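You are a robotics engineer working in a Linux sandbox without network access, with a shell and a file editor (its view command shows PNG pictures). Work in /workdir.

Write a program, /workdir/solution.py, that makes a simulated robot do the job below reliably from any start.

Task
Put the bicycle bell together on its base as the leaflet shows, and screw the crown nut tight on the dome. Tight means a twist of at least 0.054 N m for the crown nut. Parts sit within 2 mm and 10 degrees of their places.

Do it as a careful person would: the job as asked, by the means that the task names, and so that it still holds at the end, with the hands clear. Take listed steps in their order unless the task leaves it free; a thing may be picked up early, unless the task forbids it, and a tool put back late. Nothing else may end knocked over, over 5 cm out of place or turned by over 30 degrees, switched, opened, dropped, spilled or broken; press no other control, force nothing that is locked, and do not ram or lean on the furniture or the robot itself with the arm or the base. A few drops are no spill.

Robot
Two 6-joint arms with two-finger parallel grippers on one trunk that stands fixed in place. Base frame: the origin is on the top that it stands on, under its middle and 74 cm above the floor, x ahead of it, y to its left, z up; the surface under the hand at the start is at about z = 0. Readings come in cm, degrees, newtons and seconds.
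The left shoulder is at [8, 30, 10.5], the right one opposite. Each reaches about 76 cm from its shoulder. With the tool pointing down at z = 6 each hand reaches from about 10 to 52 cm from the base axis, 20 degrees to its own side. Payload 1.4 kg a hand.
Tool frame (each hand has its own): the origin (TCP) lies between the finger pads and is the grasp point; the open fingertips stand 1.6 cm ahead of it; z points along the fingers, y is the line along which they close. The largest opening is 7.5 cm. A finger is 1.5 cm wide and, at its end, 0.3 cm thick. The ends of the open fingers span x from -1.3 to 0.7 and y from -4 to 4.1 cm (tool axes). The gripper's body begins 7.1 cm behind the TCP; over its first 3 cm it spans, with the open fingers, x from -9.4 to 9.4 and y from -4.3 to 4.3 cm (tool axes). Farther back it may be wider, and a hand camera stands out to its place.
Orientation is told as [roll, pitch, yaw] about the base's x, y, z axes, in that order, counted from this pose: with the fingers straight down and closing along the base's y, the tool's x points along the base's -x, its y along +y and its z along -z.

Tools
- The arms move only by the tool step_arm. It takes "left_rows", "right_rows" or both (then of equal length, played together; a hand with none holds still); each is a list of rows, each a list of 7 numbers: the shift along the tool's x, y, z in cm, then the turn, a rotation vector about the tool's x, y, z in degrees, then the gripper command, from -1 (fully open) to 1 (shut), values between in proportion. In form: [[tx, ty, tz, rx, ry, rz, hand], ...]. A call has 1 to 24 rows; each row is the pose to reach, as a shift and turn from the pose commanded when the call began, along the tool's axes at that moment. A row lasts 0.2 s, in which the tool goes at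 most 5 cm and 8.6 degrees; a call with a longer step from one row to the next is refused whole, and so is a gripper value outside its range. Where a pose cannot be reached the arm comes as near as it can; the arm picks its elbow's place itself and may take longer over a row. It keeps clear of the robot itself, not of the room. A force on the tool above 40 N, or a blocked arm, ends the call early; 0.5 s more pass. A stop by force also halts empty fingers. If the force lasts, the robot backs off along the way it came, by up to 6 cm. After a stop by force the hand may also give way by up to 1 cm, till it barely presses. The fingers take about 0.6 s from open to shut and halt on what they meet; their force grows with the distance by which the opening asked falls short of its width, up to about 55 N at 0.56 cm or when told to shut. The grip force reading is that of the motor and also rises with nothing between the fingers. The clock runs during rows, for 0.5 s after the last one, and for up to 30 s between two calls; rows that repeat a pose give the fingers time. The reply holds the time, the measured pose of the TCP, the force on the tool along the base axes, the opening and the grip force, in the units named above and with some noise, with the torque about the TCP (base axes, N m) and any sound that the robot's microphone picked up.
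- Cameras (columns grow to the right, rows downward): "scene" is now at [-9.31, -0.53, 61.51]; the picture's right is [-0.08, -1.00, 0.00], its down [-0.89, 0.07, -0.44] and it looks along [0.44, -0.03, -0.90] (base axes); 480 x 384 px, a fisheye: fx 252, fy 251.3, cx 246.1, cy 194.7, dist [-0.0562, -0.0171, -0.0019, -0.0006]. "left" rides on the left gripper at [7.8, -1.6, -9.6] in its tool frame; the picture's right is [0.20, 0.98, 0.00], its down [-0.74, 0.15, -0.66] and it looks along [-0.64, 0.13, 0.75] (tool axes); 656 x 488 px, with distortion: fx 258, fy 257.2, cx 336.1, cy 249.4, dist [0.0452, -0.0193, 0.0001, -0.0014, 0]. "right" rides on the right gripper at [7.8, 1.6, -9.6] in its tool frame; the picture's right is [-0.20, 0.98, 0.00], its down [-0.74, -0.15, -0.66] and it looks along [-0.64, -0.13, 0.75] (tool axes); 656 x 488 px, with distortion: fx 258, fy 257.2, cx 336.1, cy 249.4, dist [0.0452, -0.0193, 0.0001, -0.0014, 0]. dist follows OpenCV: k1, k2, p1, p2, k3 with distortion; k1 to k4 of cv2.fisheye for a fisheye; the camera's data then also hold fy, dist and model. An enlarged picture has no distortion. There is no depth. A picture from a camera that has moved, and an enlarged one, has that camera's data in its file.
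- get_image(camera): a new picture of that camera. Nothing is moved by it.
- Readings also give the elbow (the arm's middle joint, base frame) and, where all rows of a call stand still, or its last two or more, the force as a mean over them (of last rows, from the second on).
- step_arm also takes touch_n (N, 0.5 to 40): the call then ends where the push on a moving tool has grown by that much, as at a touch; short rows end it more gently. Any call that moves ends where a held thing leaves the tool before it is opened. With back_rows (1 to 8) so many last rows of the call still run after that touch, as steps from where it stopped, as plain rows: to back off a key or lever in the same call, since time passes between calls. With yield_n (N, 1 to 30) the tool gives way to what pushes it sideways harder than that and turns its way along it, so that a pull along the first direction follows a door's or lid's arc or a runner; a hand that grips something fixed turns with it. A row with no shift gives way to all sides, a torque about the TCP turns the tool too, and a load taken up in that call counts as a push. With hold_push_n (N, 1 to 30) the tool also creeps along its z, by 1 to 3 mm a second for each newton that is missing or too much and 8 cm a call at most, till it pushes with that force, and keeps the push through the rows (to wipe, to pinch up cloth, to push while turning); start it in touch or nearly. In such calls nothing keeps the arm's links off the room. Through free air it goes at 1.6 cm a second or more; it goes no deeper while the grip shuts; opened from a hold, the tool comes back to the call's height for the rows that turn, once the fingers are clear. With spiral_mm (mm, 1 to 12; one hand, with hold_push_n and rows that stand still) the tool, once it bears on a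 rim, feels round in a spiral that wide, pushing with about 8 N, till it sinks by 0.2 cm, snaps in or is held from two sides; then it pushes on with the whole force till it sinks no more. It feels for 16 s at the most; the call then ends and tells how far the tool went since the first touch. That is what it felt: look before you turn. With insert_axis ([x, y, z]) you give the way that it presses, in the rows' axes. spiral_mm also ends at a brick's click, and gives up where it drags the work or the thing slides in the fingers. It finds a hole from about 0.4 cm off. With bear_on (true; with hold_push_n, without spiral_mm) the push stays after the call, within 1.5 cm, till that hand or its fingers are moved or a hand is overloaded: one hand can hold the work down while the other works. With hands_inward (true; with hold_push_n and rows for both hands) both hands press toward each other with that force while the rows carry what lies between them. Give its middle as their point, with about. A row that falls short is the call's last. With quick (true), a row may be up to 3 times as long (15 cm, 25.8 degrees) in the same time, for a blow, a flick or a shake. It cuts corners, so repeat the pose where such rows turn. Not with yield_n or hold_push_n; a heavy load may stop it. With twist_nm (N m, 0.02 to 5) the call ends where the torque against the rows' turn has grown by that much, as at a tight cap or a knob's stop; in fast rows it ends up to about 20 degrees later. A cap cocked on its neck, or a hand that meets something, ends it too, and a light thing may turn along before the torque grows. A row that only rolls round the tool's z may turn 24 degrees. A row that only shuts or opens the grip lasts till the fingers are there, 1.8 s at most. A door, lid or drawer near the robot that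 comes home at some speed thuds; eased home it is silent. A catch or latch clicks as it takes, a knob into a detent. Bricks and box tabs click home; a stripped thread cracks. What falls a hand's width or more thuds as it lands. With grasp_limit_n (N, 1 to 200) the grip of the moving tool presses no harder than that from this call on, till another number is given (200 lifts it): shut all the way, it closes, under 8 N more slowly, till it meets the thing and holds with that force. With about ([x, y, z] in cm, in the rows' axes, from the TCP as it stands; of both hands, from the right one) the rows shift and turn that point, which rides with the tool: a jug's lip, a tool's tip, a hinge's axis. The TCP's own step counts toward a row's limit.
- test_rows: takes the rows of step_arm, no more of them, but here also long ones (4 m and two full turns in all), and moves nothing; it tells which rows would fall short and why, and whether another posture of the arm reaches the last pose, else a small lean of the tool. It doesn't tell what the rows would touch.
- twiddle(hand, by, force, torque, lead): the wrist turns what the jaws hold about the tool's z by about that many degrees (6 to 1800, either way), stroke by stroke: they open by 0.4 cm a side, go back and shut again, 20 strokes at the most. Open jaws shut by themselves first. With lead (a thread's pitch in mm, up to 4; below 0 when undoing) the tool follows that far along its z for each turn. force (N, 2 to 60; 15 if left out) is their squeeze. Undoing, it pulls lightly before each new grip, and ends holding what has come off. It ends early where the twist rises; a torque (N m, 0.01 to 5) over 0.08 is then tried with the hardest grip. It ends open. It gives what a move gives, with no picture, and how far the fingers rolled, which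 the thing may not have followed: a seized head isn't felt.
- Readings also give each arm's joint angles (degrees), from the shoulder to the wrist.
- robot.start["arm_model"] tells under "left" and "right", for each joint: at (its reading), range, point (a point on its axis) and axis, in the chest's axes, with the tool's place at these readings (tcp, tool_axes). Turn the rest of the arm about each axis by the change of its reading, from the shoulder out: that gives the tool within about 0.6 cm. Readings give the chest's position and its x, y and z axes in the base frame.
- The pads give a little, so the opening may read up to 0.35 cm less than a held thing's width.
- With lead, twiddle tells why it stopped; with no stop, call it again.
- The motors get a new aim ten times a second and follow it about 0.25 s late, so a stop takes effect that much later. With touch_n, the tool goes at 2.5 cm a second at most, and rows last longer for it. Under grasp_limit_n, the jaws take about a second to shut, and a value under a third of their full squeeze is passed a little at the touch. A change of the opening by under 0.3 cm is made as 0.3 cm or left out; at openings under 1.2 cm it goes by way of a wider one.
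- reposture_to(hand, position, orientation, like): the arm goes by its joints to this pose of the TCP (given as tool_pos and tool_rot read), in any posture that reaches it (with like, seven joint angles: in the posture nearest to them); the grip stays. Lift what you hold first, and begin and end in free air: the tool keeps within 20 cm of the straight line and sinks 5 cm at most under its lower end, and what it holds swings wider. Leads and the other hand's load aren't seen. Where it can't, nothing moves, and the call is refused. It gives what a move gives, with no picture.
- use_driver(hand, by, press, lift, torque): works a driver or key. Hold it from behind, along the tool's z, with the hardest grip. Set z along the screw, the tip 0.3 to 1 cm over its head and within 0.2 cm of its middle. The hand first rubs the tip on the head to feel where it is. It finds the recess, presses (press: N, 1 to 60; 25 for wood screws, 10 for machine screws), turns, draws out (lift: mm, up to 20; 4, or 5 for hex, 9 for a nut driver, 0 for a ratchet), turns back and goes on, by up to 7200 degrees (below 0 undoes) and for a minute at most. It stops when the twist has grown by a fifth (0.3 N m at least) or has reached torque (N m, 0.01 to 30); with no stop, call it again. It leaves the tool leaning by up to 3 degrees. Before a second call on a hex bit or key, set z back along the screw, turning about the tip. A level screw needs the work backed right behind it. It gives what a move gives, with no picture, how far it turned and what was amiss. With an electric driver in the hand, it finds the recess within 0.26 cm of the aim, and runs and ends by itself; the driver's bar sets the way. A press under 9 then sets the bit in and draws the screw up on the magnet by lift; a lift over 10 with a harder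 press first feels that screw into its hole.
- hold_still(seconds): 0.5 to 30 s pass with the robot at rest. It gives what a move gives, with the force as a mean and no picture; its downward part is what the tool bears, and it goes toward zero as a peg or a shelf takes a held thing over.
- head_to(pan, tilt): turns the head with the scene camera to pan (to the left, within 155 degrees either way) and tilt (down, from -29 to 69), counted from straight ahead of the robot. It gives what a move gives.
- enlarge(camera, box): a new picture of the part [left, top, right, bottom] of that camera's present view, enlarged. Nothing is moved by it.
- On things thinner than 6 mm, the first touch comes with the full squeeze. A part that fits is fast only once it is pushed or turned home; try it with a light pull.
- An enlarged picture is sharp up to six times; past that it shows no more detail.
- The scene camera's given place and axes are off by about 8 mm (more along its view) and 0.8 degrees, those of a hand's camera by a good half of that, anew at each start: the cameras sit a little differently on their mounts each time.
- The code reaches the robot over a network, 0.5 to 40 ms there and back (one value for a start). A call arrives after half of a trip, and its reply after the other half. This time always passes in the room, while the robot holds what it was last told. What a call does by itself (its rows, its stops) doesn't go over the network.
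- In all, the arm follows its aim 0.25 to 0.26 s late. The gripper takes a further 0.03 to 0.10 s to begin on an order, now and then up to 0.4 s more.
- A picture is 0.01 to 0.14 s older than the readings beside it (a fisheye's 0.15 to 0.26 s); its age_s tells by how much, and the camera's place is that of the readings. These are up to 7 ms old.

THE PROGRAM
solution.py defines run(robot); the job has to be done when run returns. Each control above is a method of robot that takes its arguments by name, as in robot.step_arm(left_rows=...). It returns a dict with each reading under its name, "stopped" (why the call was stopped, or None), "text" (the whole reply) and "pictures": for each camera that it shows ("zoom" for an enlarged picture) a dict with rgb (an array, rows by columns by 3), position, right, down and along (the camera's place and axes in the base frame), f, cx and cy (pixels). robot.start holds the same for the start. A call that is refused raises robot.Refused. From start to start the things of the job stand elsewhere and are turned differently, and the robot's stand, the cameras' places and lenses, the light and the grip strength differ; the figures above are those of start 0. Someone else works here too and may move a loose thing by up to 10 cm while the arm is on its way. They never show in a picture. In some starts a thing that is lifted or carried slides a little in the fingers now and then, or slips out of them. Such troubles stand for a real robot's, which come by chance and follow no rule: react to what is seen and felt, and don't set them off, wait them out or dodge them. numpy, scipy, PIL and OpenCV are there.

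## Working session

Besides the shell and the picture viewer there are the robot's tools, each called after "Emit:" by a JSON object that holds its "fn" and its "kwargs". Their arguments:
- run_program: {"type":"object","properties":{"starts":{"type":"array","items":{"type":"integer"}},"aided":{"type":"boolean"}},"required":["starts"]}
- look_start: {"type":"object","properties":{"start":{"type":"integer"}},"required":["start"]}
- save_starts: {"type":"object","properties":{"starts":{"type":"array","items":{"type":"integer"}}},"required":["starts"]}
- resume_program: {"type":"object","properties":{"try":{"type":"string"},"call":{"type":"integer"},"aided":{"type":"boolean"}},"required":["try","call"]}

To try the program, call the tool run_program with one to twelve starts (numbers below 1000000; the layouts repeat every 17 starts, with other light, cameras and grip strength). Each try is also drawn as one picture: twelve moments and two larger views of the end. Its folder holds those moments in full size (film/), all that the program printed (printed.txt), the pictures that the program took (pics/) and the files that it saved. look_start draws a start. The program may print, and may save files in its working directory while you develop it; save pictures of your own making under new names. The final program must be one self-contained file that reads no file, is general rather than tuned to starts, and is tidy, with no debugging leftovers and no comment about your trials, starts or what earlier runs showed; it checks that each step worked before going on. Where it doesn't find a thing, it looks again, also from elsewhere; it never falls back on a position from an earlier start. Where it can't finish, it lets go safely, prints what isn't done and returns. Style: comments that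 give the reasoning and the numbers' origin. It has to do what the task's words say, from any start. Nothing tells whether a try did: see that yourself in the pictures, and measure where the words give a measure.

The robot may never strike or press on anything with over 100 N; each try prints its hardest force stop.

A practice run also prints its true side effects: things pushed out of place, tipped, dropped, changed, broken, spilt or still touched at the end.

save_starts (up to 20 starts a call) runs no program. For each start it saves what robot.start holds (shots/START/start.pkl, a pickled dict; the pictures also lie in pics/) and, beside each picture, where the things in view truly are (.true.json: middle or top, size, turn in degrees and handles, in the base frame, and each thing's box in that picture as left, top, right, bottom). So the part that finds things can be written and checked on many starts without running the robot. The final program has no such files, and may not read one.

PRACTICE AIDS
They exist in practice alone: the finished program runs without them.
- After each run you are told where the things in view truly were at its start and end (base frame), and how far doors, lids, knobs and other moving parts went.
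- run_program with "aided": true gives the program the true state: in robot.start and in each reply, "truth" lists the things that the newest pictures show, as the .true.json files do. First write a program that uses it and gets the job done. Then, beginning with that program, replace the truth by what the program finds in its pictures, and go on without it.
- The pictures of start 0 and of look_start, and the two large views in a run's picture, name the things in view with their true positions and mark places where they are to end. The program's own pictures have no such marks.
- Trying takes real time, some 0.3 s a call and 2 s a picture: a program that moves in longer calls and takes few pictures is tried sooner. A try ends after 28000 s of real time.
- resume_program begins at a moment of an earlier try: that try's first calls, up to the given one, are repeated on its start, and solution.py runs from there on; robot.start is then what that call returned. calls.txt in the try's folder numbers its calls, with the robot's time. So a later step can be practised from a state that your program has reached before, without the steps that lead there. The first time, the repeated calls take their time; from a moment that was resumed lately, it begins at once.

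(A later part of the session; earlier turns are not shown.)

Emit:
{"fn": "run_program", "kwargs": {"starts": [119,120,121,122,123,124,125,126,128,130,132,133]}}

```text
start 119: the program ran to its end; ended at 1057 s after 851 calls; force stops 0; side effects: none; picture: runs/020_start119/film.png
truly, at the start (base frame, cm): thumb lever middle [38.7, 11.5, 2.2], turned -90.0 degrees; rotor arm middle [22.1, -1.4, 1.0], turned -146.0 degrees; bell dome middle [34.1, -20.1, 1.7], turned -92.0 degrees; crown nut middle [42.3, -5.4, 1.4], turned 138.0 degrees; bell leaflet middle [57.9, 7.7, 13.3], turned -85.0 degrees; bell base middle [33.0, -2.0, 5.7], turned -90.0 degrees; bell board middle [33.0, -2.0, 1.0], turned -90.0 degrees
truly, at the end (base frame, cm): thumb lever middle [30.9, -2.0, 7.6], turned -88.0 degrees; bell dome middle [33.0, -2.0, 8.6], turned 56.0 degrees; crown nut middle [33.0, -2.0, 10.2], turned 34.0 degrees; bell base middle [33.0, -2.0, 5.6], turned -90.0 degrees; bell board middle [33.0, -2.0, 1.0], turned -90.0 degrees; inner tube box middle [44.0, 75.0, -4.8], turned -97.0 degrees
With the head at 0, 55: the bell's base isn't to be seen.
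At the lever spring: the right hand has no free way.
At the double gear: the double gear doesn't sit in its place.
At the keeper link: the right hand has no free way.
The crown nut is tight: the wrist felt 0.08 N m.
The bell is put together.

start 120: the program ran to its end; ended at 1668 s after 1543 calls; force stops 0; side effects: none; picture: runs/020_start120/film.png
truly, at the start (base frame, cm): thumb lever middle [33.7, 6.5, 2.2], turned -90.0 degrees; lever spring middle [35.7, -12.1, 1.2], turned 63.0 degrees; rotor arm middle [14.1, -6.1, 1.0], turned 70.0 degrees; bell dome middle [33.1, -24.3, 1.8], turned -106.0 degrees; bell leaflet middle [54.3, -9.0, 13.3], turned -81.0 degrees; bell base middle [28.0, -7.0, 5.7], turned -90.0 degrees; bell board middle [28.0, -7.0, 1.0], turned -90.0 degrees; inner tube box middle [39.0, 70.0, -4.8], turned -97.0 degrees
truly, at the end (base frame, cm): thumb lever middle [25.9, -7.0, 7.6], turned -91.0 degrees; bell dome middle [28.1, -7.0, 8.6], turned 140.0 degrees; crown nut middle [28.1, -6.9, 10.2], turned 92.0 degrees; bell base middle [28.1, -6.9, 5.6], turned -90.0 degrees; bell board middle [28.0, -7.0, 1.0], turned -90.0 degrees; inner tube box middle [39.0, 70.0, -4.8], turned -97.0 degrees; bell leaflet middle [54.3, -9.0, 13.3], turned -81.0 degrees
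At the keeper link: the keeper link doesn't go on.
At the bell dome: the bell dome isn't where it was seen.
At the crown nut: the fingers don't get around the crown nut.
At the crown nut: the fingers don't get around the crown nut.
At the crown nut: the fingers don't get around the crown nut.
At the crown nut: the nut doesn't take the thread.
The crown nut is tight: the wrist felt 0.08 N m.
The bell is put together.

start 121: the program ran to its end; ended at 2149 s after 2019 calls; force stops 0; side effects: none; picture: runs/020_start121/film.png
truly, at the start (base frame, cm): thumb lever middle [38.7, 6.5, 2.2], turned -90.0 degrees; lever spring middle [42.2, 14.9, 0.3], turned 38.0 degrees; rotor arm middle [20.5, -11.0, 1.0], turned -133.0 degrees; bell dome middle [36.4, -18.5, 2.0], turned -56.0 degrees; crown nut middle [32.1, -26.5, 0.5], turned -144.0 degrees; bell base middle [33.0, -7.0, 5.6], turned -90.0 degrees; bell board middle [33.0, -7.0, 1.0], turned -90.0 degrees; bell leaflet middle [56.7, -4.8, 13.3], turned -93.0 degrees; inner tube box middle [44.0, 70.0, -4.8], turned -97.0 degrees
truly, at the end (base frame, cm): thumb lever middle [31.0, -7.0, 7.6], turned -90.0 degrees; lever spring middle [33.2, -5.8, 7.7], turned 8.0 degrees; bell dome middle [33.1, -7.0, 8.6], turned -149.0 degrees; crown nut middle [33.1, -7.0, 10.2], turned -95.0 degrees; bell base middle [33.1, -7.0, 5.6], turned -90.0 degrees; bell board middle [33.0, -7.0, 1.0], turned -90.0 degrees; inner tube box middle [44.0, 70.0, -4.8], turned -97.0 degrees
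At the lever spring: the lever spring can't go in as it is held.
At the lever spring: the lever spring isn't where it was seen.
At the lever spring: the right hand has no free way.
At the lever spring: the fingers don't get around the lever spring.
At the lever spring: the right hand has no free way.
At the lever spring: the right hand has no free way.
At the lever spring: the right hand has no free way.
At the lever spring: the left hand was stopped on its way.
At the double gear: the base is out of the right camera's view.
At the double gear: the right hand was stopped as it rose.
At the double gear: the base is out of the right camera's view.
At the double gear: the base is out of the right camera's view.
At the double gear: the base is out of the right camera's view.
At the crown nut: the nut doesn't take the thread.
The crown nut is tight: the wrist felt 0.08 N m.
The bell is put together.

start 122: the program ran to its end; ended at 1405 s after 1123 calls; force stops 0; side effects: none; picture: runs/020_start122/film.png
truly, at the start (base frame, cm): thumb lever middle [33.7, 11.5, 2.2], turned -90.0 degrees; rotor arm middle [15.6, -2.8, 1.0], turned 74.0 degrees; bell dome middle [28.8, -22.9, 1.1], turned -7.0 degrees; crown nut middle [35.3, 19.1, 0.5], turned -52.0 degrees; bell leaflet middle [52.4, 10.3, 13.3], turned -93.0 degrees; bell base middle [28.0, -2.0, 5.7], turned -90.0 degrees; bell board middle [28.0, -2.0, 1.0], turned -90.0 degrees
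truly, at the end (base frame, cm): thumb lever middle [25.9, -2.1, 7.6], turned -91.0 degrees; bell dome middle [28.0, -2.0, 8.6], turned 73.0 degrees; crown nut middle [28.0, -2.0, 10.2], turned 133.0 degrees; bell base middle [28.0, -2.0, 5.6], turned -90.0 degrees; bell board middle [28.0, -2.0, 1.0], turned -90.0 degrees; bell leaflet middle [52.4, 10.3, 13.3], turned -93.0 degrees; inner tube box middle [39.0, 75.0, -4.8], turned -97.0 degrees
At the lever spring: the lever spring isn't where it was seen.
At the lever spring: no hand can take the lever spring as it lies.
At the lever spring: the left hand has no free way.
At the lever spring: the left hand has no free way.
At the crown nut: the nut doesn't take the thread.
At the crown nut: the left hand was stopped on its way.
The crown nut is tight: the wrist felt 0.10 N m.
The bell is put together.

start 123: the program ran to its end; ended at 459 s after 429 calls; force stops 0; side effects: none; picture: runs/020_start123/film.png
truly, at the start (base frame, cm): thumb lever middle [38.7, 11.5, 2.2], turned -90.0 degrees; lever spring middle [41.7, 17.0, 0.3], turned -139.0 degrees; rotor arm middle [17.6, -3.7, 1.0], turned 156.0 degrees; bell dome middle [41.3, -0.4, 2.0], turned 96.0 degrees; crown nut middle [40.9, -14.5, 1.4], turned 45.0 degrees; bell leaflet middle [59.0, -8.7, 13.3], turned -92.0 degrees; bell base middle [33.0, -2.0, 5.6], turned -90.0 degrees; bell board middle [33.0, -2.0, 1.0], turned -90.0 degrees
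truly, at the end (base frame, cm): thumb lever middle [30.9, -2.0, 7.6], turned -90.0 degrees; lever spring middle [33.0, -0.8, 7.7], turned -171.0 degrees; double gear middle [33.3, -3.4, 7.4], turned -152.0 degrees; keeper link middle [32.0, 6.5, 1.9], turned 0.0 degrees; rotor arm middle [17.6, -3.7, 1.0], turned 156.0 degrees; bell dome middle [41.3, -0.4, 2.0], turned 96.0 degrees; crown nut middle [40.9, -14.5, 1.4], turned 45.0 degrees; bell base middle [33.0, -2.0, 5.7], turned -90.0 degrees; bell leaflet middle [59.0, -8.7, 13.3], turned -92.0 degrees; bell board middle [33.0, -2.0, 1.0], turned -90.0 degrees
At the double gear: the double gear doesn't sit in its place.
At the keeper link: the right hand was stopped on its way.
Then: the right hand was stopped as it rose.
Then: the right hand was stopped as it rose.
Then: the right hand was stopped as it rose.
At the keeper link: the right hand was stopped on its way.
Then: the right hand was stopped as it rose.
Then: the right hand was stopped as it rose.
Then: the right hand was stopped as it rose.
At the keeper link: the right hand was stopped on its way.
Then: the right hand was stopped as it rose.
Then: the right hand was stopped as it rose.
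Then: the right hand was stopped as it rose.
At the keeper link: the right hand was stopped on its way.
At the keeper link: the right hand was stopped on its way.
At the keeper link: the right hand was stopped on its way.
At the keeper link: the fingers don't get around the keeper link.
At the keeper link: the right hand was stopped on its way.
Then: the right hand was stopped as it rose.
Then: the right hand was stopped as it rose.
Then: the right hand was stopped as it rose.
At the keeper link: the right hand was stopped on its way.
Then: the right hand was stopped as it rose.
Then: the right hand was stopped as it rose.
Then: the right hand was stopped as it rose.
Not done, as the keeper link can't be put in. Not in place: keeper link, rotor arm, first striker ring, second striker ring, bell dome, crown nut.
At the end: the right hand was stopped as it rose.
At the end: the right hand was stopped on its way.

start 124: the program ran to its end; ended at 944 s after 636 calls; force stops 0; side effects: none; picture: runs/020_start124/film.png
truly, at the start (base frame, cm): rotor arm middle [22.0, -7.1, 1.0], turned -135.0 degrees; bell dome middle [31.0, -31.9, 1.1], turned 55.0 degrees; crown nut middle [36.1, 8.6, 0.5], turned -165.0 degrees; bell base middle [33.0, -12.0, 5.7], turned -90.0 degrees; bell board middle [33.0, -12.0, 1.0], turned -90.0 degrees; bell leaflet middle [58.8, -5.1, 13.3], turned -95.0 degrees; inner tube box middle [44.0, 65.0, -4.8], turned -97.0 degrees
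truly, at the end (base frame, cm): lever spring middle [32.3, 5.6, 0.8], turned 135.0 degrees; double gear middle [32.2, 1.5, 1.8], turned -90.0 degrees; rotor arm middle [22.0, -7.1, 1.0], turned -135.0 degrees; striker ring middle [26.9, -20.5, 1.9], turned -90.0 degrees; striker ring middle [26.8, -25.5, 1.9], turned -90.0 degrees; bell dome middle [31.0, -31.9, 1.1], turned 55.0 degrees; crown nut middle [36.1, 8.6, 0.5], turned -165.0 degrees; bell base middle [33.1, -12.0, 5.7], turned -90.0 degrees; bell board middle [33.1, -12.0, 1.0], turned -90.0 degrees; inner tube box middle [44.0, 65.0, -4.8], turned -97.0 degrees; inner tube box middle [44.0, 74.5, -4.8], turned -90.0 degrees
At the lever spring: the fingers don't get around the lever spring.
At the lever spring: the right hand was stopped on its way.
At the lever spring: no hand can take the lever spring as it lies.
At the lever spring: no hand can take the lever spring as it lies.
At the lever spring: the lever spring isn't where it was seen.
At the lever spring: the lever spring isn't where it was seen.
At the lever spring: the lever spring isn't where it was seen.
At the lever spring: the lever spring isn't where it was seen.
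At the lever spring: the lever spring isn't where it was seen.
Not done, as the lever spring can't be put in. Not in place: lever spring, double gear, keeper link, rotor arm, first striker ring, second striker ring, bell dome, crown nut.

start 125: the program ran to its end; ended at 1153 s after 929 calls; force stops 0; side effects: none; picture: runs/020_start125/film.png
truly, at the start (base frame, cm): lever spring middle [40.6, -11.7, 1.2], turned -45.0 degrees; rotor arm middle [23.4, -1.7, 1.9], turned 142.0 degrees; bell dome middle [41.6, -35.0, 1.1], turned -8.0 degrees; crown nut middle [31.3, -34.3, 0.5], turned 170.0 degrees; bell base middle [33.0, -12.0, 5.7], turned -90.0 degrees; bell board middle [33.0, -12.0, 1.0], turned -90.0 degrees; bell leaflet middle [57.9, -6.8, 13.3], turned -85.0 degrees; inner tube box middle [44.0, 65.0, -4.8], turned -97.0 degrees
truly, at the end (base frame, cm): thumb lever middle [30.8, -12.1, 7.6], turned -88.0 degrees; bell dome middle [33.0, -12.0, 8.6], turned 100.0 degrees; crown nut middle [33.0, -12.0, 10.2], turned -135.0 degrees; bell base middle [33.0, -12.0, 5.6], turned -90.0 degrees; bell board middle [33.0, -12.0, 1.0], turned -90.0 degrees; inner tube box middle [44.0, 65.0, -4.8], turned -97.0 degrees; inner tube box middle [44.0, 74.5, -4.8], turned -90.0 degrees
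At the lever spring: the lever spring can't go in as it is held.
At the lever spring: the lever spring can't go in as it is held.
At the lever spring: the lever spring can't go in as it is held.
At the double gear: the double gear doesn't sit in its place.
The crown nut is tight: the wrist felt 0.08 N m.
The bell is put together.

start 126: the program ran to its end; ended at 757 s after 512 calls; force stops 0; side effects: none; picture: runs/020_start126/film.png
truly, at the start (base frame, cm): thumb lever middle [38.7, 21.5, 2.2], turned -90.0 degrees; lever spring middle [35.2, 30.9, 0.3], turned 67.0 degrees; rotor arm middle [18.1, 16.3, 1.0], turned -119.0 degrees; bell dome middle [34.0, -10.2, 1.7], turned -136.0 degrees; crown nut middle [40.5, 12.0, 1.4], turned 30.0 degrees; bell leaflet middle [57.6, 13.5, 13.3], turned -90.0 degrees; bell base middle [33.0, 8.0, 5.7], turned -90.0 degrees; bell board middle [33.0, 8.0, 1.0], turned -90.0 degrees
truly, at the end (base frame, cm): thumb lever middle [30.9, 7.9, 7.6], turned -90.0 degrees; lever spring middle [33.0, 9.1, 7.7], turned 10.0 degrees; rotor arm middle [14.3, 24.4, 1.0], turned -119.0 degrees; bell dome middle [34.0, -10.2, 1.7], turned -136.0 degrees; crown nut middle [40.5, 12.0, 1.4], turned 30.0 degrees; bell base middle [33.0, 8.0, 5.7], turned -90.0 degrees; bell board middle [33.0, 8.0, 1.0], turned -90.0 degrees; bell leaflet middle [57.6, 13.5, 13.3], turned -90.0 degrees
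At the rotor arm: the rotor arm isn't to be found.
At the rotor arm: the rotor arm isn't to be found.
Not done, as the rotor arm can't be put in. Not in place: rotor arm, first striker ring, second striker ring, bell dome, crown nut.

start 128: the program ran to its end; ended at 761 s after 485 calls; force stops 0; side effects: none; picture: runs/020_start128/film.png
truly, at the start (base frame, cm): lever spring middle [38.8, 7.7, 0.3], turned 74.0 degrees; rotor arm middle [20.7, -10.2, 1.9], turned -64.0 degrees; bell dome middle [29.2, -17.8, 2.0], turned 12.0 degrees; crown nut middle [36.3, -29.8, 0.5], turned -20.0 degrees; bell leaflet middle [52.8, -11.4, 13.3], turned -87.0 degrees; bell base middle [28.0, -7.0, 5.7], turned -90.0 degrees; bell board middle [28.0, -7.0, 1.0], turned -90.0 degrees; inner tube box middle [39.0, 70.0, -4.8], turned -97.0 degrees
truly, at the end (base frame, cm): thumb lever middle [25.9, -7.0, 7.6], turned -90.0 degrees; lever spring middle [38.8, 7.7, 0.3], turned 74.0 degrees; double gear middle [27.0, 6.5, 1.8], turned -90.0 degrees; keeper link middle [27.0, 1.5, 1.9], turned 0.0 degrees; rotor arm middle [21.7, -4.3, 1.9], turned -65.0 degrees; striker ring middle [21.8, -15.5, 1.9], turned -90.0 degrees; striker ring middle [21.8, -20.5, 1.9], turned -90.0 degrees; bell dome middle [29.2, -17.8, 2.0], turned 12.0 degrees; bell base middle [28.0, -7.0, 5.7], turned -90.0 degrees; bell board middle [28.0, -7.0, 1.0], turned -90.0 degrees; inner tube box middle [39.0, 70.0, -4.8], turned -97.0 degrees; bell leaflet middle [52.8, -11.4, 13.3], turned -87.0 degrees
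At the lever spring: the right hand was stopped on its way.
At the lever spring: no hand can take the lever spring as it lies.
At the lever spring: no hand can take the lever spring as it lies.
At the lever spring: no hand can take the lever spring as it lies.
At the lever spring: the right hand was stopped on its way.
At the lever spring: the right hand was stopped on its way.
At the lever spring: the right hand was stopped on its way.
At the lever spring: the right hand was stopped on its way.
At the lever spring: the right hand was stopped on its way.
Not done, as the lever spring can't be put in. Not in place: lever spring, double gear, keeper link, rotor arm, first striker ring, second striker ring, bell dome, crown nut.

start 130: the program ran to its end; ended at 994 s after 846 calls; force stops 0; side effects: none; picture: runs/020_start130/film.png
truly, at the start (base frame, cm): thumb lever middle [38.7, 16.5, 2.2], turned -90.0 degrees; lever spring middle [36.8, -14.9, 0.8], turned 104.0 degrees; rotor arm middle [19.2, 5.6, 1.0], turned -121.0 degrees; bell dome middle [38.5, -8.5, 2.0], turned -90.0 degrees; crown nut middle [32.2, 24.9, 0.5], turned 154.0 degrees; bell base middle [33.0, 3.0, 5.7], turned -90.0 degrees; bell board middle [33.0, 3.0, 1.0], turned -90.0 degrees; bell leaflet middle [58.4, -0.1, 13.3], turned -79.0 degrees
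truly, at the end (base frame, cm): thumb lever middle [29.9, 1.8, 7.6], turned -87.0 degrees; lever spring middle [32.0, 3.1, 7.7], turned -171.0 degrees; double gear middle [32.3, 0.5, 7.4], turned 111.0 degrees; keeper link middle [32.5, 2.4, 8.0], turned -68.0 degrees; rotor arm middle [19.2, 5.6, 1.0], turned -121.0 degrees; striker ring middle [26.4, -6.0, 1.9], turned -90.0 degrees; striker ring middle [26.4, -11.0, 1.9], turned -90.0 degrees; bell dome middle [38.1, -9.0, 2.0], turned -90.0 degrees; crown nut middle [32.2, 24.9, 0.5], turned 154.0 degrees; bell base middle [32.0, 1.9, 5.7], turned -90.0 degrees; bell board middle [32.6, 2.5, 1.0], turned -90.0 degrees
At the lever spring: the lever spring can't go in as it is held.
At the lever spring: the lever spring can't go in as it is held.
At the lever spring: the lever spring can't go in as it is held.
At the lever spring: the lever spring can't go in as it is held.
At the keeper link: the keeper link has slipped out.
At the keeper link: no hand can take the keeper link as it lies.
At the keeper link: no hand can take the keeper link as it lies.
At the keeper link: no hand can take the keeper link as it lies.
At the keeper link: the right camera doesn't find the base where it was.
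At the keeper link: the right camera doesn't find the base where it was.
At the keeper link: the right camera doesn't find the base where it was.
At the keeper link: no hand can take the keeper link as it lies.
At the keeper link: no hand can take the keeper link as it lies.
Not done, as the keeper link can't be put in. Not in place: keeper link, rotor arm, first striker ring, second striker ring, bell dome, crown nut.

start 132: the program ran to its end; ended at 1572 s after 1396 calls; force stops 0; side effects: none; picture: runs/020_start132/film.png
truly, at the start (base frame, cm): thumb lever middle [38.7, 11.5, 2.2], turned -90.0 degrees; lever spring middle [31.8, 17.2, 0.3], turned 1.0 degrees; rotor arm middle [20.2, -1.7, 1.0], turned 3.0 degrees; bell dome middle [32.9, -13.0, 2.0], turned 65.0 degrees; crown nut middle [44.0, 8.2, 0.7], turned 91.0 degrees; bell leaflet middle [58.1, -8.0, 13.3], turned -88.0 degrees; bell base middle [33.0, -2.0, 5.7], turned -90.0 degrees; bell board middle [33.0, -2.0, 1.0], turned -90.0 degrees
truly, at the end (base frame, cm): thumb lever middle [31.6, -1.9, 7.6], turned -91.0 degrees; lever spring middle [33.7, -0.8, 7.7], turned 8.0 degrees; bell dome middle [33.7, -1.9, 8.6], turned -12.0 degrees; crown nut middle [33.7, -1.9, 10.2], turned 133.0 degrees; bell base middle [33.7, -1.9, 5.6], turned -91.0 degrees; bell board middle [33.5, -2.0, 1.0], turned -90.0 degrees; inner tube box middle [44.0, 75.0, -4.8], turned -97.0 degrees
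At the crown nut: the fingers don't get around the crown nut.
At the crown nut: the fingers don't get around the crown nut.
At the crown nut: the right hand was stopped on its way.
The crown nut is tight: the wrist felt 0.09 N m.
The bell is put together.

start 133: the program ran to its end; ended at 987 s after 870 calls; force stops 0; side effects: none; picture: runs/020_start133/film.png
truly, at the start (base frame, cm): thumb lever middle [38.7, 21.5, 2.2], turned -90.0 degrees; lever spring middle [37.0, -10.4, 0.3], turned 68.0 degrees; double gear middle [32.0, 21.5, 1.8], turned -90.0 degrees; rotor arm middle [18.9, 3.2, 1.0], turned 62.0 degrees; bell dome middle [41.5, 8.6, 2.0], turned -95.0 degrees; bell base middle [33.0, 8.0, 5.6], turned -90.0 degrees; bell board middle [33.0, 8.0, 1.0], turned -90.0 degrees; bell leaflet middle [59.1, 3.9, 13.3], turned -82.0 degrees
truly, at the end (base frame, cm): thumb lever middle [30.8, 8.0, 7.6], turned -90.0 degrees; lever spring middle [33.0, 9.2, 7.7], turned 9.0 degrees; double gear middle [33.2, 6.6, 7.6], turned -83.0 degrees; rotor arm middle [18.9, 3.2, 1.0], turned 62.0 degrees; bell dome middle [41.5, 8.6, 2.0], turned -95.0 degrees; bell base middle [32.9, 8.0, 5.7], turned -90.0 degrees; bell board middle [33.0, 8.0, 1.0], turned -90.0 degrees
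At the lever spring: the fingers missed the lever spring.
At the double gear: the double gear isn't where it was seen.
At the double gear: the double gear doesn't sit in its place.
At the double gear: no hand can take the double gear as it lies.
At the double gear: no hand can take the double gear as it lies.
At the double gear: the left hand has no free way.
Then: the left hand has no free way.
Then: the left hand has no free way.
Then: the left hand has no free way.
At the double gear: the double gear doesn't sit in its place.
At the double gear: no hand can take the double gear as it lies.
At the double gear: the double gear doesn't sit in its place.
At the double gear: no hand can take the double gear as it lies.
Not done, as the double gear can't be put in. Not in place: double gear, keeper link, rotor arm, first striker ring, second striker ring, bell dome, crown nut.
```

```bash
cd /workdir && du -sh runs/020* && df -h . | tail -1 && ls runs/020_start123 | head -20 && grep -v " base " runs/020_start123/log.txt | cut -c1-220 | sed -n 1,140p
```

```text
141M	runs/020_start119
250M	runs/020_start120
273M	runs/020_start121
175M	runs/020_start122
67M	runs/020_start123
136M	runs/020_start124
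135M	runs/020_start125
97M	runs/020_start126
112M	runs/020_start128
138M	runs/020_start130
195M	runs/020_start132
130M	runs/020_start133
/dev/vda        252G  4.3G   77G   6% /
calls.txt
film
film.png
log.txt
n001.pkl
n001_0.jpg
n002.pkl
n002_0.jpg
n003.pkl
n003_0.jpg
n005.pkl
n005_0.jpg
n006.pkl
n006_0.jpg
n007.pkl
n007_0.jpg
n008.pkl
n008_0.jpg
n009.pkl
n009_0.jpg
#2 t0 c1 board 0.7658263870593625 sup 0.74 n 1002 [-0.01 -0.01 -0.01 -0.05  0.25 -0.05]
#3 t0 c2 leaflet  sup 0.97 n 321 [-0.04  4.4   0.47  0.1   0.28 28.57]
#5 t8 c4 scan thumb lever 1.02 sup 0.76 n 246 [ 6.57 13.52 -5.44 -0.65 -0.96 -0.52]
#6 t8 c8 scan double gear 1.07 sup 0.67 n 171 [-0.92 13.53 -5.64 -1.29 -2.96 -7.08]
#7 t8 c8 scan keeper link 1.10 sup 0.90 n 104 [-0.97  8.52 -5.47  2.82 -0.71 -0.23]
#8 t8 c15 scan rotor arm 0.94 sup 0.77 n 207 [-15.3   -1.6   -7.16  -2.4   -6.59 155.71]
#9 t8 c17 scan first striker ring 1.57 sup 0.84 n 110 [-6.15 -8.54 -5.48 -1.08 -2.63 18.3 ]
#10 t8 c19 scan second striker ring 1.56 sup 0.84 n 110 [ -6.14 -13.55  -5.48  -0.26  -3.58  -7.45]
#11 t8 c20 scan bell dome 0.62 sup 0.75 n 130 [ 8.36  1.6  -6.21 -0.43 -1.48 -3.92]
#12 t8 c21 scan crown nut 1.41 sup 0.86 n 91 [  7.92 -12.52  -6.28   0.75   0.47  21.  ]
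#13 t8 c27 scan lever spring 1.00 sup 0.85 n 105 [ 8.76 19.06 -7.17  0.89  0.45 40.86]
#14 t34 c27 fingers left sup 0.86 n 299 [ 0.02  0.07  0.29 -0.26 -0.49  0.59]
#19 t53 c28 fingers right sup 0.87 n 297 [ 0.18 -0.3   0.26  0.06 -0.33 -0.08]
still thumb lever 1.02
still double gear 1.21
still keeper link 1.11
still rotor arm 0.96
still first striker ring 1.36
still second striker ring 1.43
still bell dome 0.63
still crown nut 1.36
still lever spring 1.01
#28 t80 c33 inspect thumb lever 1.04 t0 sup 0.72 n 276 [ 0.74  0.08  0.11 -0.02 -0.01  0.37]
PLAN thumb lever left 2.93 [40.44 12.1   1.74] t0 [-0. -0.  0.] [0. 0. 0.] [-2.65  0.    0.12]
#29 t87 c33 part thumb lever sup 0.75 n 250 [-0.06  0.36 -0.02  0.01  0.03  0.3 ]
#30 t90 c34 part thumb lever sup 0.73 n 245 [-0.03 -0.01  0.05  0.02  0.06 -0.16]
#31 t92 c34 part thumb lever sup 0.74 n 209 [-0.04 -0.01  0.05  0.01 -0.    0.07]
grasped 1.31 1.4 [-0.03 -0.    0.12  0.03 -0.21  0.06]
#34 t103 c35 watch thumb lever sup 0.74 n 338 [ 0.03 -0.11  0.1   0.42 -0.25 -0.54]
   at [-0.01  0.06 -3.82] 0.44449987260159873 in hand [-0.02 -0.04  0.12  0.3   0.17 -0.44] lag [-0.02  0.06 -0.08] [ 0.5 -0.4  0.7] 1.31
best seat 0.03 0.08 0.7639518653325604
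#37 t106 c35 watch thumb lever sup 0.71 n 324 [ 0.09 -0.03  0.02 -0.05 -0.35 -0.09]
   at [-0.07  0.09 -2.11] 0.438275065486029 in hand [ 0.   -0.    0.   -0.2  -0.07 -0.09] lag [-0.01  0.05 -0.08] [0.9 0.  0.1] 1.31
#40 t113 c35 watch thumb lever sup 0.72 n 321 [ 0.05 -0.   -0.02  0.07  0.04  0.03]
   at [-0.03  0.03 -1.1 ] 0.16697416690918274 in hand [ 0.01 -0.   -0.    0.    0.11  0.01] lag [-0.01  0.06  0.06] [-0.9  0.1 -1.4] 1.31
#43 t115 c35 watch thumb lever sup 0.64 n 322 [ 0.01  0.    0.06 -0.74 -0.12  0.42]
   at [ 0.02  0.02 -0.82] 0.6939454753898397 in hand [-0.03 -0.    0.05 -0.66 -0.07  0.33] lag [-0.03  0.05  0.18] [-1.1  2.9 -1.2] 1.31
#46 t116 c36 watch thumb lever sup 0.74 n 311 [-0.02  0.   -0.03  0.61 -0.68 -0.74]
   at [ 0.    0.01 -0.59] 0.7691831924539312 in hand [ 0.02  0.   -0.04  0.57 -0.65 -0.73] lag [-0.01  0.06  0.16] [ 0.3 -0.2  0.1] 1.31
best seat 0.03 0.08 0.8710062034948023
#49 t117 c36 watch thumb lever sup 0.72 n 293 [ 0.01  0.01 -0.01  0.21 -0.04  0.17]
   at [ 0.03 -0.01 -0.01] 0.7019227414048255 in hand [ 0.    0.   -0.    0.18 -0.04  0.08] lag [-0.05  0.08  0.1 ] [ 1.  -1.8  3.3] 1.31
#52 t121 c37 watch thumb lever sup 0.76 n 409 [-0.01 -0.02 -0.   -0.05  0.15 -0.27]
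FINAL thumb lever [-0.01 -0.02 -0.   -0.05  0.15 -0.27] 0.7607720498401643
still double gear 1.25
still keeper link 1.11
still rotor arm 0.96
still first striker ring 1.36
still second striker ring 1.44
still bell dome 0.61
still crown nut 1.38
still lever spring 1.01
#55 t136 c40 inspect lever spring 0.69 t0 sup 0.67 n 368 [-0.01 -0.03  0.05 -0.   -0.   41.3 ]
PLAN lever spring left 1.92 [42.63 17.63  0.04] t0 [-6.  5. 41.] [-6.  5. 10.] [ 0.59 -0.01  0.18]
#56 t142 c40 part lever spring sup 0.80 n 346 [ 0.17  0.39  0.17 -0.    0.01  0.18]
#57 t144 c40 part lever spring sup 0.79 n 345 [-0.08 -0.01  0.04 -0.01  0.02 -0.15]
#58 t147 c40 part lever spring sup 0.76 n 341 [-0.    0.03  0.02 -0.01  0.03  0.12]
grasped 0.53 0.58 [ 0.03  0.03 -0.03  0.23 -0.08  0.03]
#61 t156 c41 watch lever spring sup 0.75 n 404 [-0.01 -0.17  0.05 -4.72  2.08  0.16]
   at [-0.16  0.18 -3.62] 5.390342525878573 in hand [-0.   -0.03  0.02 -4.77  2.11  0.22] lag [ 0.14 -0.    0.04] [-0.8  1.7 -0.5] 0.51
best seat 0.03 0.08 5.393406947757431
#64 t158 c41 watch lever spring sup 0.79 n 401 [ 0.12  0.01 -0.05 -0.37  0.58  0.38]
   at [-0.13 -0.1  -1.7 ] 0.5570574884196462 in hand [ 0.    0.01 -0.01 -0.32  0.61  0.19] lag [0.15 0.06 0.03] [ 1.3 -1.1  0.7] 0.51
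#67 t165 c41 watch lever spring sup 0.80 n 400 [ 0.01 -0.06 -0.01 -1.   -0.24 -0.42]
   at [ 0.04  0.01 -0.59] 0.8481149605489391 in hand [ 0.   -0.01  0.   -1.01 -0.26 -0.44] lag [0.   0.04 0.03] [ 1.9 -1.4  0.6] 0.51
#70 t167 c42 watch lever spring sup 0.76 n 350 [ 0.01  0.02 -0.02 -0.52  0.27  0.1 ]
   at [ 0.07 -0.01 -0.14] 1.3072776530093886 in hand [-0.    0.   -0.   -0.57  0.25  0.1 ] lag [-0.07  0.05 -0.  ] [ 2.7 -1.3 -0.2] 0.51
best seat 0.03 0.08 1.397543585409649
#73 t168 c42 watch lever spring sup 0.77 n 369 [ 0.07 -0.03  0.02  0.03  0.24  0.11]
   at [-0.08 -0.01 -0.24] 0.38481699399321795 in hand [ 0.    0.   -0.01  0.14  0.37  0.03] lag [-0.06  0.09  0.11] [-1.   0.6 -0.3] 0.51
#76 t170 c42 watch lever spring sup 0.79 n 352 [-0.02 -0.01 -0.04  0.43 -0.5  -0.25]
   at [-0.   -0.08 -0.03] 0.47452362664488423 in hand [ 0.01 -0.    0.    0.42 -0.53 -0.22] lag [-0.03  0.17  0.1 ] [ 1.4 -0.7 -0.3] 0.51
#79 t173 c43 watch lever spring sup 0.80 n 484 [ 0.    0.03  0.01 -0.39 -0.12 -0.12]
FINAL lever spring [ 0.    0.03  0.01 -0.39 -0.12 -0.12] 0.8003654174748345
#80 t173 c43 watch thumb lever sup 0.74 n 446 [ 0.    0.01  0.01  0.03 -0.16  0.21]
EARLIER thumb lever [-0.01 -0.01  0.   -0.03 -0.01 -0.06] 0.7447018681607157
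still double gear 1.21
still keeper link 1.11
still rotor arm 0.94
still first striker ring 1.38
still second striker ring 1.43
still bell dome 0.61
still crown nut 1.33
#83 t188 c46 inspect double gear 1.58 t0 sup 0.82 n 300 [-0.04 -0.17 -0.15 -0.24  0.08  7.38]
PLAN double gear right 3.25 [32.92 12.    1.52] t0 [  0.   0. 160.] [ 0.  0. 97.] [0.   0.   0.25]
#84 t203 c48 part double gear sup 0.85 n 297 [ 0.25  0.14 -0.09 -0.04  0.09 -0.1 ]
#85 t204 c48 part double gear sup 0.81 n 297 [ 0.19  0.09 -0.1  -0.05  0.11  0.06]
#86 t205 c48 part double gear sup 0.83 n 294 [ 0.07  0.02 -0.07 -0.05  0.11  0.11]
#87 t208 c48 part double gear sup 0.83 n 290 [ 0.01  0.   -0.02 -0.05  0.12  0.07]
grasped 1.7 1.8 [-0.04 -0.02 -0.12  0.06 -0.1   0.11]
#90 t220 c49 watch double gear sup 0.68 n 425 [-0.02 -0.24  0.07 -1.48  0.76 -0.  ]
   at [-0.13 -0.   -4.  ] 1.7257895469952615 in hand [-0.18 -0.01  0.08 -1.95  1.4  -0.28] lag [-0.11 -0.01  0.12] [-0.8  0.8  0.3] 1.7
best seat 0.03 0.12 1.725789546995313
#93 t222 c49 watch double gear sup 0.70 n 396 [ 0.11 -0.07  0.02  0.39 -0.28  0.  ]
   at [-0.04 -0.04 -2.17] 0.2693485567665475 in hand [ 0.01  0.01 -0.    0.36 -0.03 -0.08] lag [-0.02 -0.1  -0.01] [-1.1 -0.3 -0.5] 1.7
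#96 t229 c50 watch double gear sup 0.69 n 375 [ 0.07 -0.07 -0.02  0.3   0.03  0.  ]
   at [-0.05 -0.02 -1.03] 0.4854568761702341 in hand [ 0.    0.   -0.    0.15  0.16 -0.04] lag [-0.03 -0.1  -0.07] [2.  1.5 0. ] 1.7
#99 t236 c50 watch double gear sup 0.68 n 369 [-0.   -0.05 -0.02  0.21 -0.16 -0.  ]
   at [-0.09 -0.07 -1.07] 0.3113545685207754 in hand [-0.    0.    0.    0.1   0.02 -0.02] lag [0.05 0.1  0.09] [1.5 1.1 0.3] 1.7
#102 t242 c51 watch double gear sup 0.66 n 379 [-0.02 -0.07  0.01  0.2  -0.21  0.  ]
   at [-0.06 -0.04 -1.14] 0.5276431133413735 in hand [-0.    0.    0.    0.19 -0.07  0.05] lag [0.   0.06 0.12] [-0.5 -1.1 -0.1] 1.7
#105 t248 c51 watch double gear sup 0.68 n 378 [-0.05 -0.1   0.01 -0.47  0.09  0.  ]
   at [-0.05 -0.06 -1.08] 0.3170051326008785 in hand [-0.   -0.01 -0.   -0.45  0.2   0.11] lag [-0.01  0.24  0.09] [ 0.7 -0.1  0.3] 1.7
#108 t254 c51 watch double gear sup 0.67 n 376 [ 0.05 -0.02  0.03  0.05 -0.16  0.  ]
   at [-0.02 -0.04 -1.06] 0.26992641298240116 in hand [ 0.   -0.    0.   -0.01 -0.11 -0.03] lag [-0.04 -0.01 -0.03] [-1.2 -1.3 -0.6] 1.7
#111 t256 c52 watch double gear sup 0.69 n 371 [ 0.02  0.01 -0.01  0.15  0.03  0.  ]
   at [ 0.02  0.01 -0.81] 0.0539628922269035 in hand [ 0.    0.   -0.01  0.11  0.04 -0.01] lag [-0.06 -0.06  0.15] [0.7 0.4 0.6] 1.7
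#114 t257 c52 watch double gear sup 0.68 n 371 [-0.06 -0.04  0.02  0.17 -0.13 -0.  ]
   at [ 0.   -0.02 -0.68] 0.14632914749493545 in hand [-0.    0.    0.01  0.2  -0.08 -0.01] lag [-0.12  0.    0.17] [-0.7 -0.7  0.1] 1.7
best seat 0.03 0.12 0.14632914751338036
#117 t259 c53 watch double gear sup 0.69 n 307 [ 0.24 -0.04 -0.27 -1.03 -0.96  0.  ]
   at [-0.03 -0.21  0.17] 1.1722901898627103 in hand [ 0.19 -0.06 -0.26 -1.08 -0.93 -0.02] lag [-0.1  -0.07  0.14] [-1.1 -1.7  0. ] 1.7
#120 t262 c54 watch double gear sup 0.70 n 417 [ 0.16 -0.03 -0.25  0.22  0.1   0.  ]
FINAL double gear [ 0.16 -0.03 -0.25  0.22  0.1   0.  ] 0.7046672944827742
TROUBLE double gear the double gear doesn't sit in its place
still keeper link 1.11
still rotor arm 0.96
still first striker ring 1.36
still second striker ring 1.44
still bell dome 0.62
still crown nut 1.33
#123 t280 c56 inspect double gear 1.58 t0 sup 0.83 n 270 [-0.06  0.08  0.02 -0.01 -0.01  0.95]
#126 t285 c63 watch double gear sup 0.71 n 504 [ 0.05 -0.23  0.24 -0.61 -0.07 -0.  ]
still keeper link 1.12
still rotor arm 0.97
still first striker ring 1.36
still second striker ring 1.44
still bell dome 0.61
still crown nut 1.35
#129 t305 c65 inspect keeper link 1.26 t1 sup 0.96 n 375 [-0.02 -0.01  0.14 -0.28  0.86 -0.03]
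PLAN keeper link right 2.38 [32.98  7.    1.74] t1 [ 1.  5. 90.] [ 0.  5. 50.] [-0.   -0.01  0.04]
TROUBLE keeper link the right hand was stopped on its way
stopped ['time_s: 320.3', 'right hand out of reach, approached as far as the arm can: row 3 (row 3: joint 4 at its end (1 is at the shoulder); short by 0.5 cm and 0.0 degrees)', "right joints allow a turn about the tool'
stopped ['time_s: 322.4', 'right hand out of reach, approached as far as the arm can: row 2 (row 2: joint 4 at its end (1 is at the shoulder); short by 0.6 cm and 0.0 degrees)', "right joints allow a turn about the tool'
stopped ['time_s: 324.4', 'right hand out of reach, approached as far as the arm can: row 2 (row 2: joint 4 at its end (1 is at the shoulder); short by 0.6 cm and 0.0 degrees)', "right joints allow a turn about the tool'
stopped ['time_s: 325.4', 'right hand out of reach, approached as far as the arm can: row 2 (row 2: joint 4 at its end (1 is at the shoulder); short by 1.0 cm and 1.0 degrees)', "right joints allow a turn about the tool'
TROUBLE keeper link the right hand was stopped on its way
stopped ['time_s: 327.5', 'right hand out of reach, approached as far as the arm can: row 2 (row 2: joint 4 at its end (1 is at the shoulder); short by 0.7 cm and 0.0 degrees)', "right joints allow a turn about the tool'
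stopped ['time_s: 329.6', 'right hand out of reach, approached as far as the arm can: row 2 (row 2: joint 4 at its end (1 is at the shoulder); short by 0.7 cm and 0.0 degrees)', "right joints allow a turn about the tool'
stopped ['time_s: 331.7', 'right hand out of reach, approached as far as the arm can: row 2 (row 2: joint 4 at its end (1 is at the shoulder); short by 0.7 cm and 0.0 degrees)', "right joints allow a turn about the tool'
```

```bash
cd /workdir/runs/020_start123 && head -c 1500 calls.txt; echo; awk '$0 ~ /30[5-9]\.|31[0-9]\.|32[0-2]\./' calls.txt | cut -c1-400 | head -30; ls pics | head; grep -m3 stopped log.txt
```

```text
1 1.7 s head_to
2 1.8 s get_image
3 1.8 s enlarge
4 1.8 s enlarge
5 2.1 s enlarge
6 5.3 s step_arm
7 7.7 s step_arm
8 7.7 s enlarge
9 7.8 s enlarge
10 7.8 s enlarge
11 7.9 s enlarge
12 7.9 s enlarge
13 8.0 s enlarge
14 8.0 s enlarge
15 8.0 s enlarge
16 8.1 s enlarge
17 8.1 s enlarge
18 33.8 s step_arm
19 33.8 s enlarge
20 37.3 s step_arm
21 37.3 s enlarge
22 39.9 s step_arm
23 39.9 s enlarge
24 44.1 s step_arm
25 44.1 s enlarge
26 47.3 s step_arm
27 47.4 s enlarge
28 51.9 s step_arm
29 53.2 s step_arm
30 53.2 s enlarge
31 56.3 s step_arm
32 56.3 s enlarge
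33 58.9 s step_arm
34 59.0 s enlarge
35 63.1 s step_arm
36 63.2 s enlarge
37 66.3 s step_arm
38 66.4 s enlarge
39 68.2 s step_arm
40 68.2 s enlarge
41 71.0 s step_arm
42 71.0 s enlarge
43 74.4 s step_arm
44 74.4 s enlarge
45 74.5 s enlarge
46 74.5 s enlarge
47 74.6 s enlarge
48 74.6 s enlarge
49 74.7 s enlarge
50 74.7 s enlarge
51 74.7 s enlarge
52 74.8 s enlarge
53 74.8 s enlarge
54 80.0 s step_arm
55 80.0 s enlarge
56 80.1 s enlarge
57 86.6 s step_arm
58 86.7 s enlarge
59 88.0 s step_arm
60 88.9 s step_arm
61 89.8 s step_arm
62 89.9 s enlarge
63 90.9 s step_arm
64 91.9 s step_arm
65 91.9 s enlarge
66 93.7 s step_arm
67 95.1 s step_arm
68 98.4 s step_arm
69 102.8 s step_arm
70 102.8 s enlarge
71 102.9 s enlarge
72 104.4 s step_arm
73 105.3 s step_arm
74 106.3 s step_arm
75 106.3 s enlarge
76 106.4 s enlarge
77 107.5 s step_arm
78 108.5 s step_arm
79 109.4 s step_arm
80 110.4 s step_arm
81 111.3 s step_arm
82 112.3 s step_ar
277 305.4 s step_arm
278 305.4 s enlarge
279 305.5 s enlarge
280 310.5 s step_arm
281 316.0 s step_arm
282 318.0 s step_arm
283 319.1 s step_arm
284 320.3 s step_arm
285 321.4 s step_arm
286 322.4 s step_arm
000_left.json
000_left.png
000_right.json
000_right.png
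000_scene.json
000_scene.png
002_scene.json
002_scene.png
003_zoom.json
003_zoom.png
TROUBLE keeper link the right hand was stopped on its way
stopped ['time_s: 320.3', 'right hand out of reach, approached as far as the arm can: row 3 (row 3: joint 4 at its end (1 is at the shoulder); short by 0.5 cm and 0.0 degrees)', "right joints allow a turn about the tool's z of: [10.0, -90.0]"]
stopped ['time_s: 322.4', 'right hand out of reach, approached as far as the arm can: row 2 (row 2: joint 4 at its end (1 is at the shoulder); short by 0.6 cm and 0.0 degrees)', "right joints allow a turn about the tool's z of: [10.0, -90.0]"]
```

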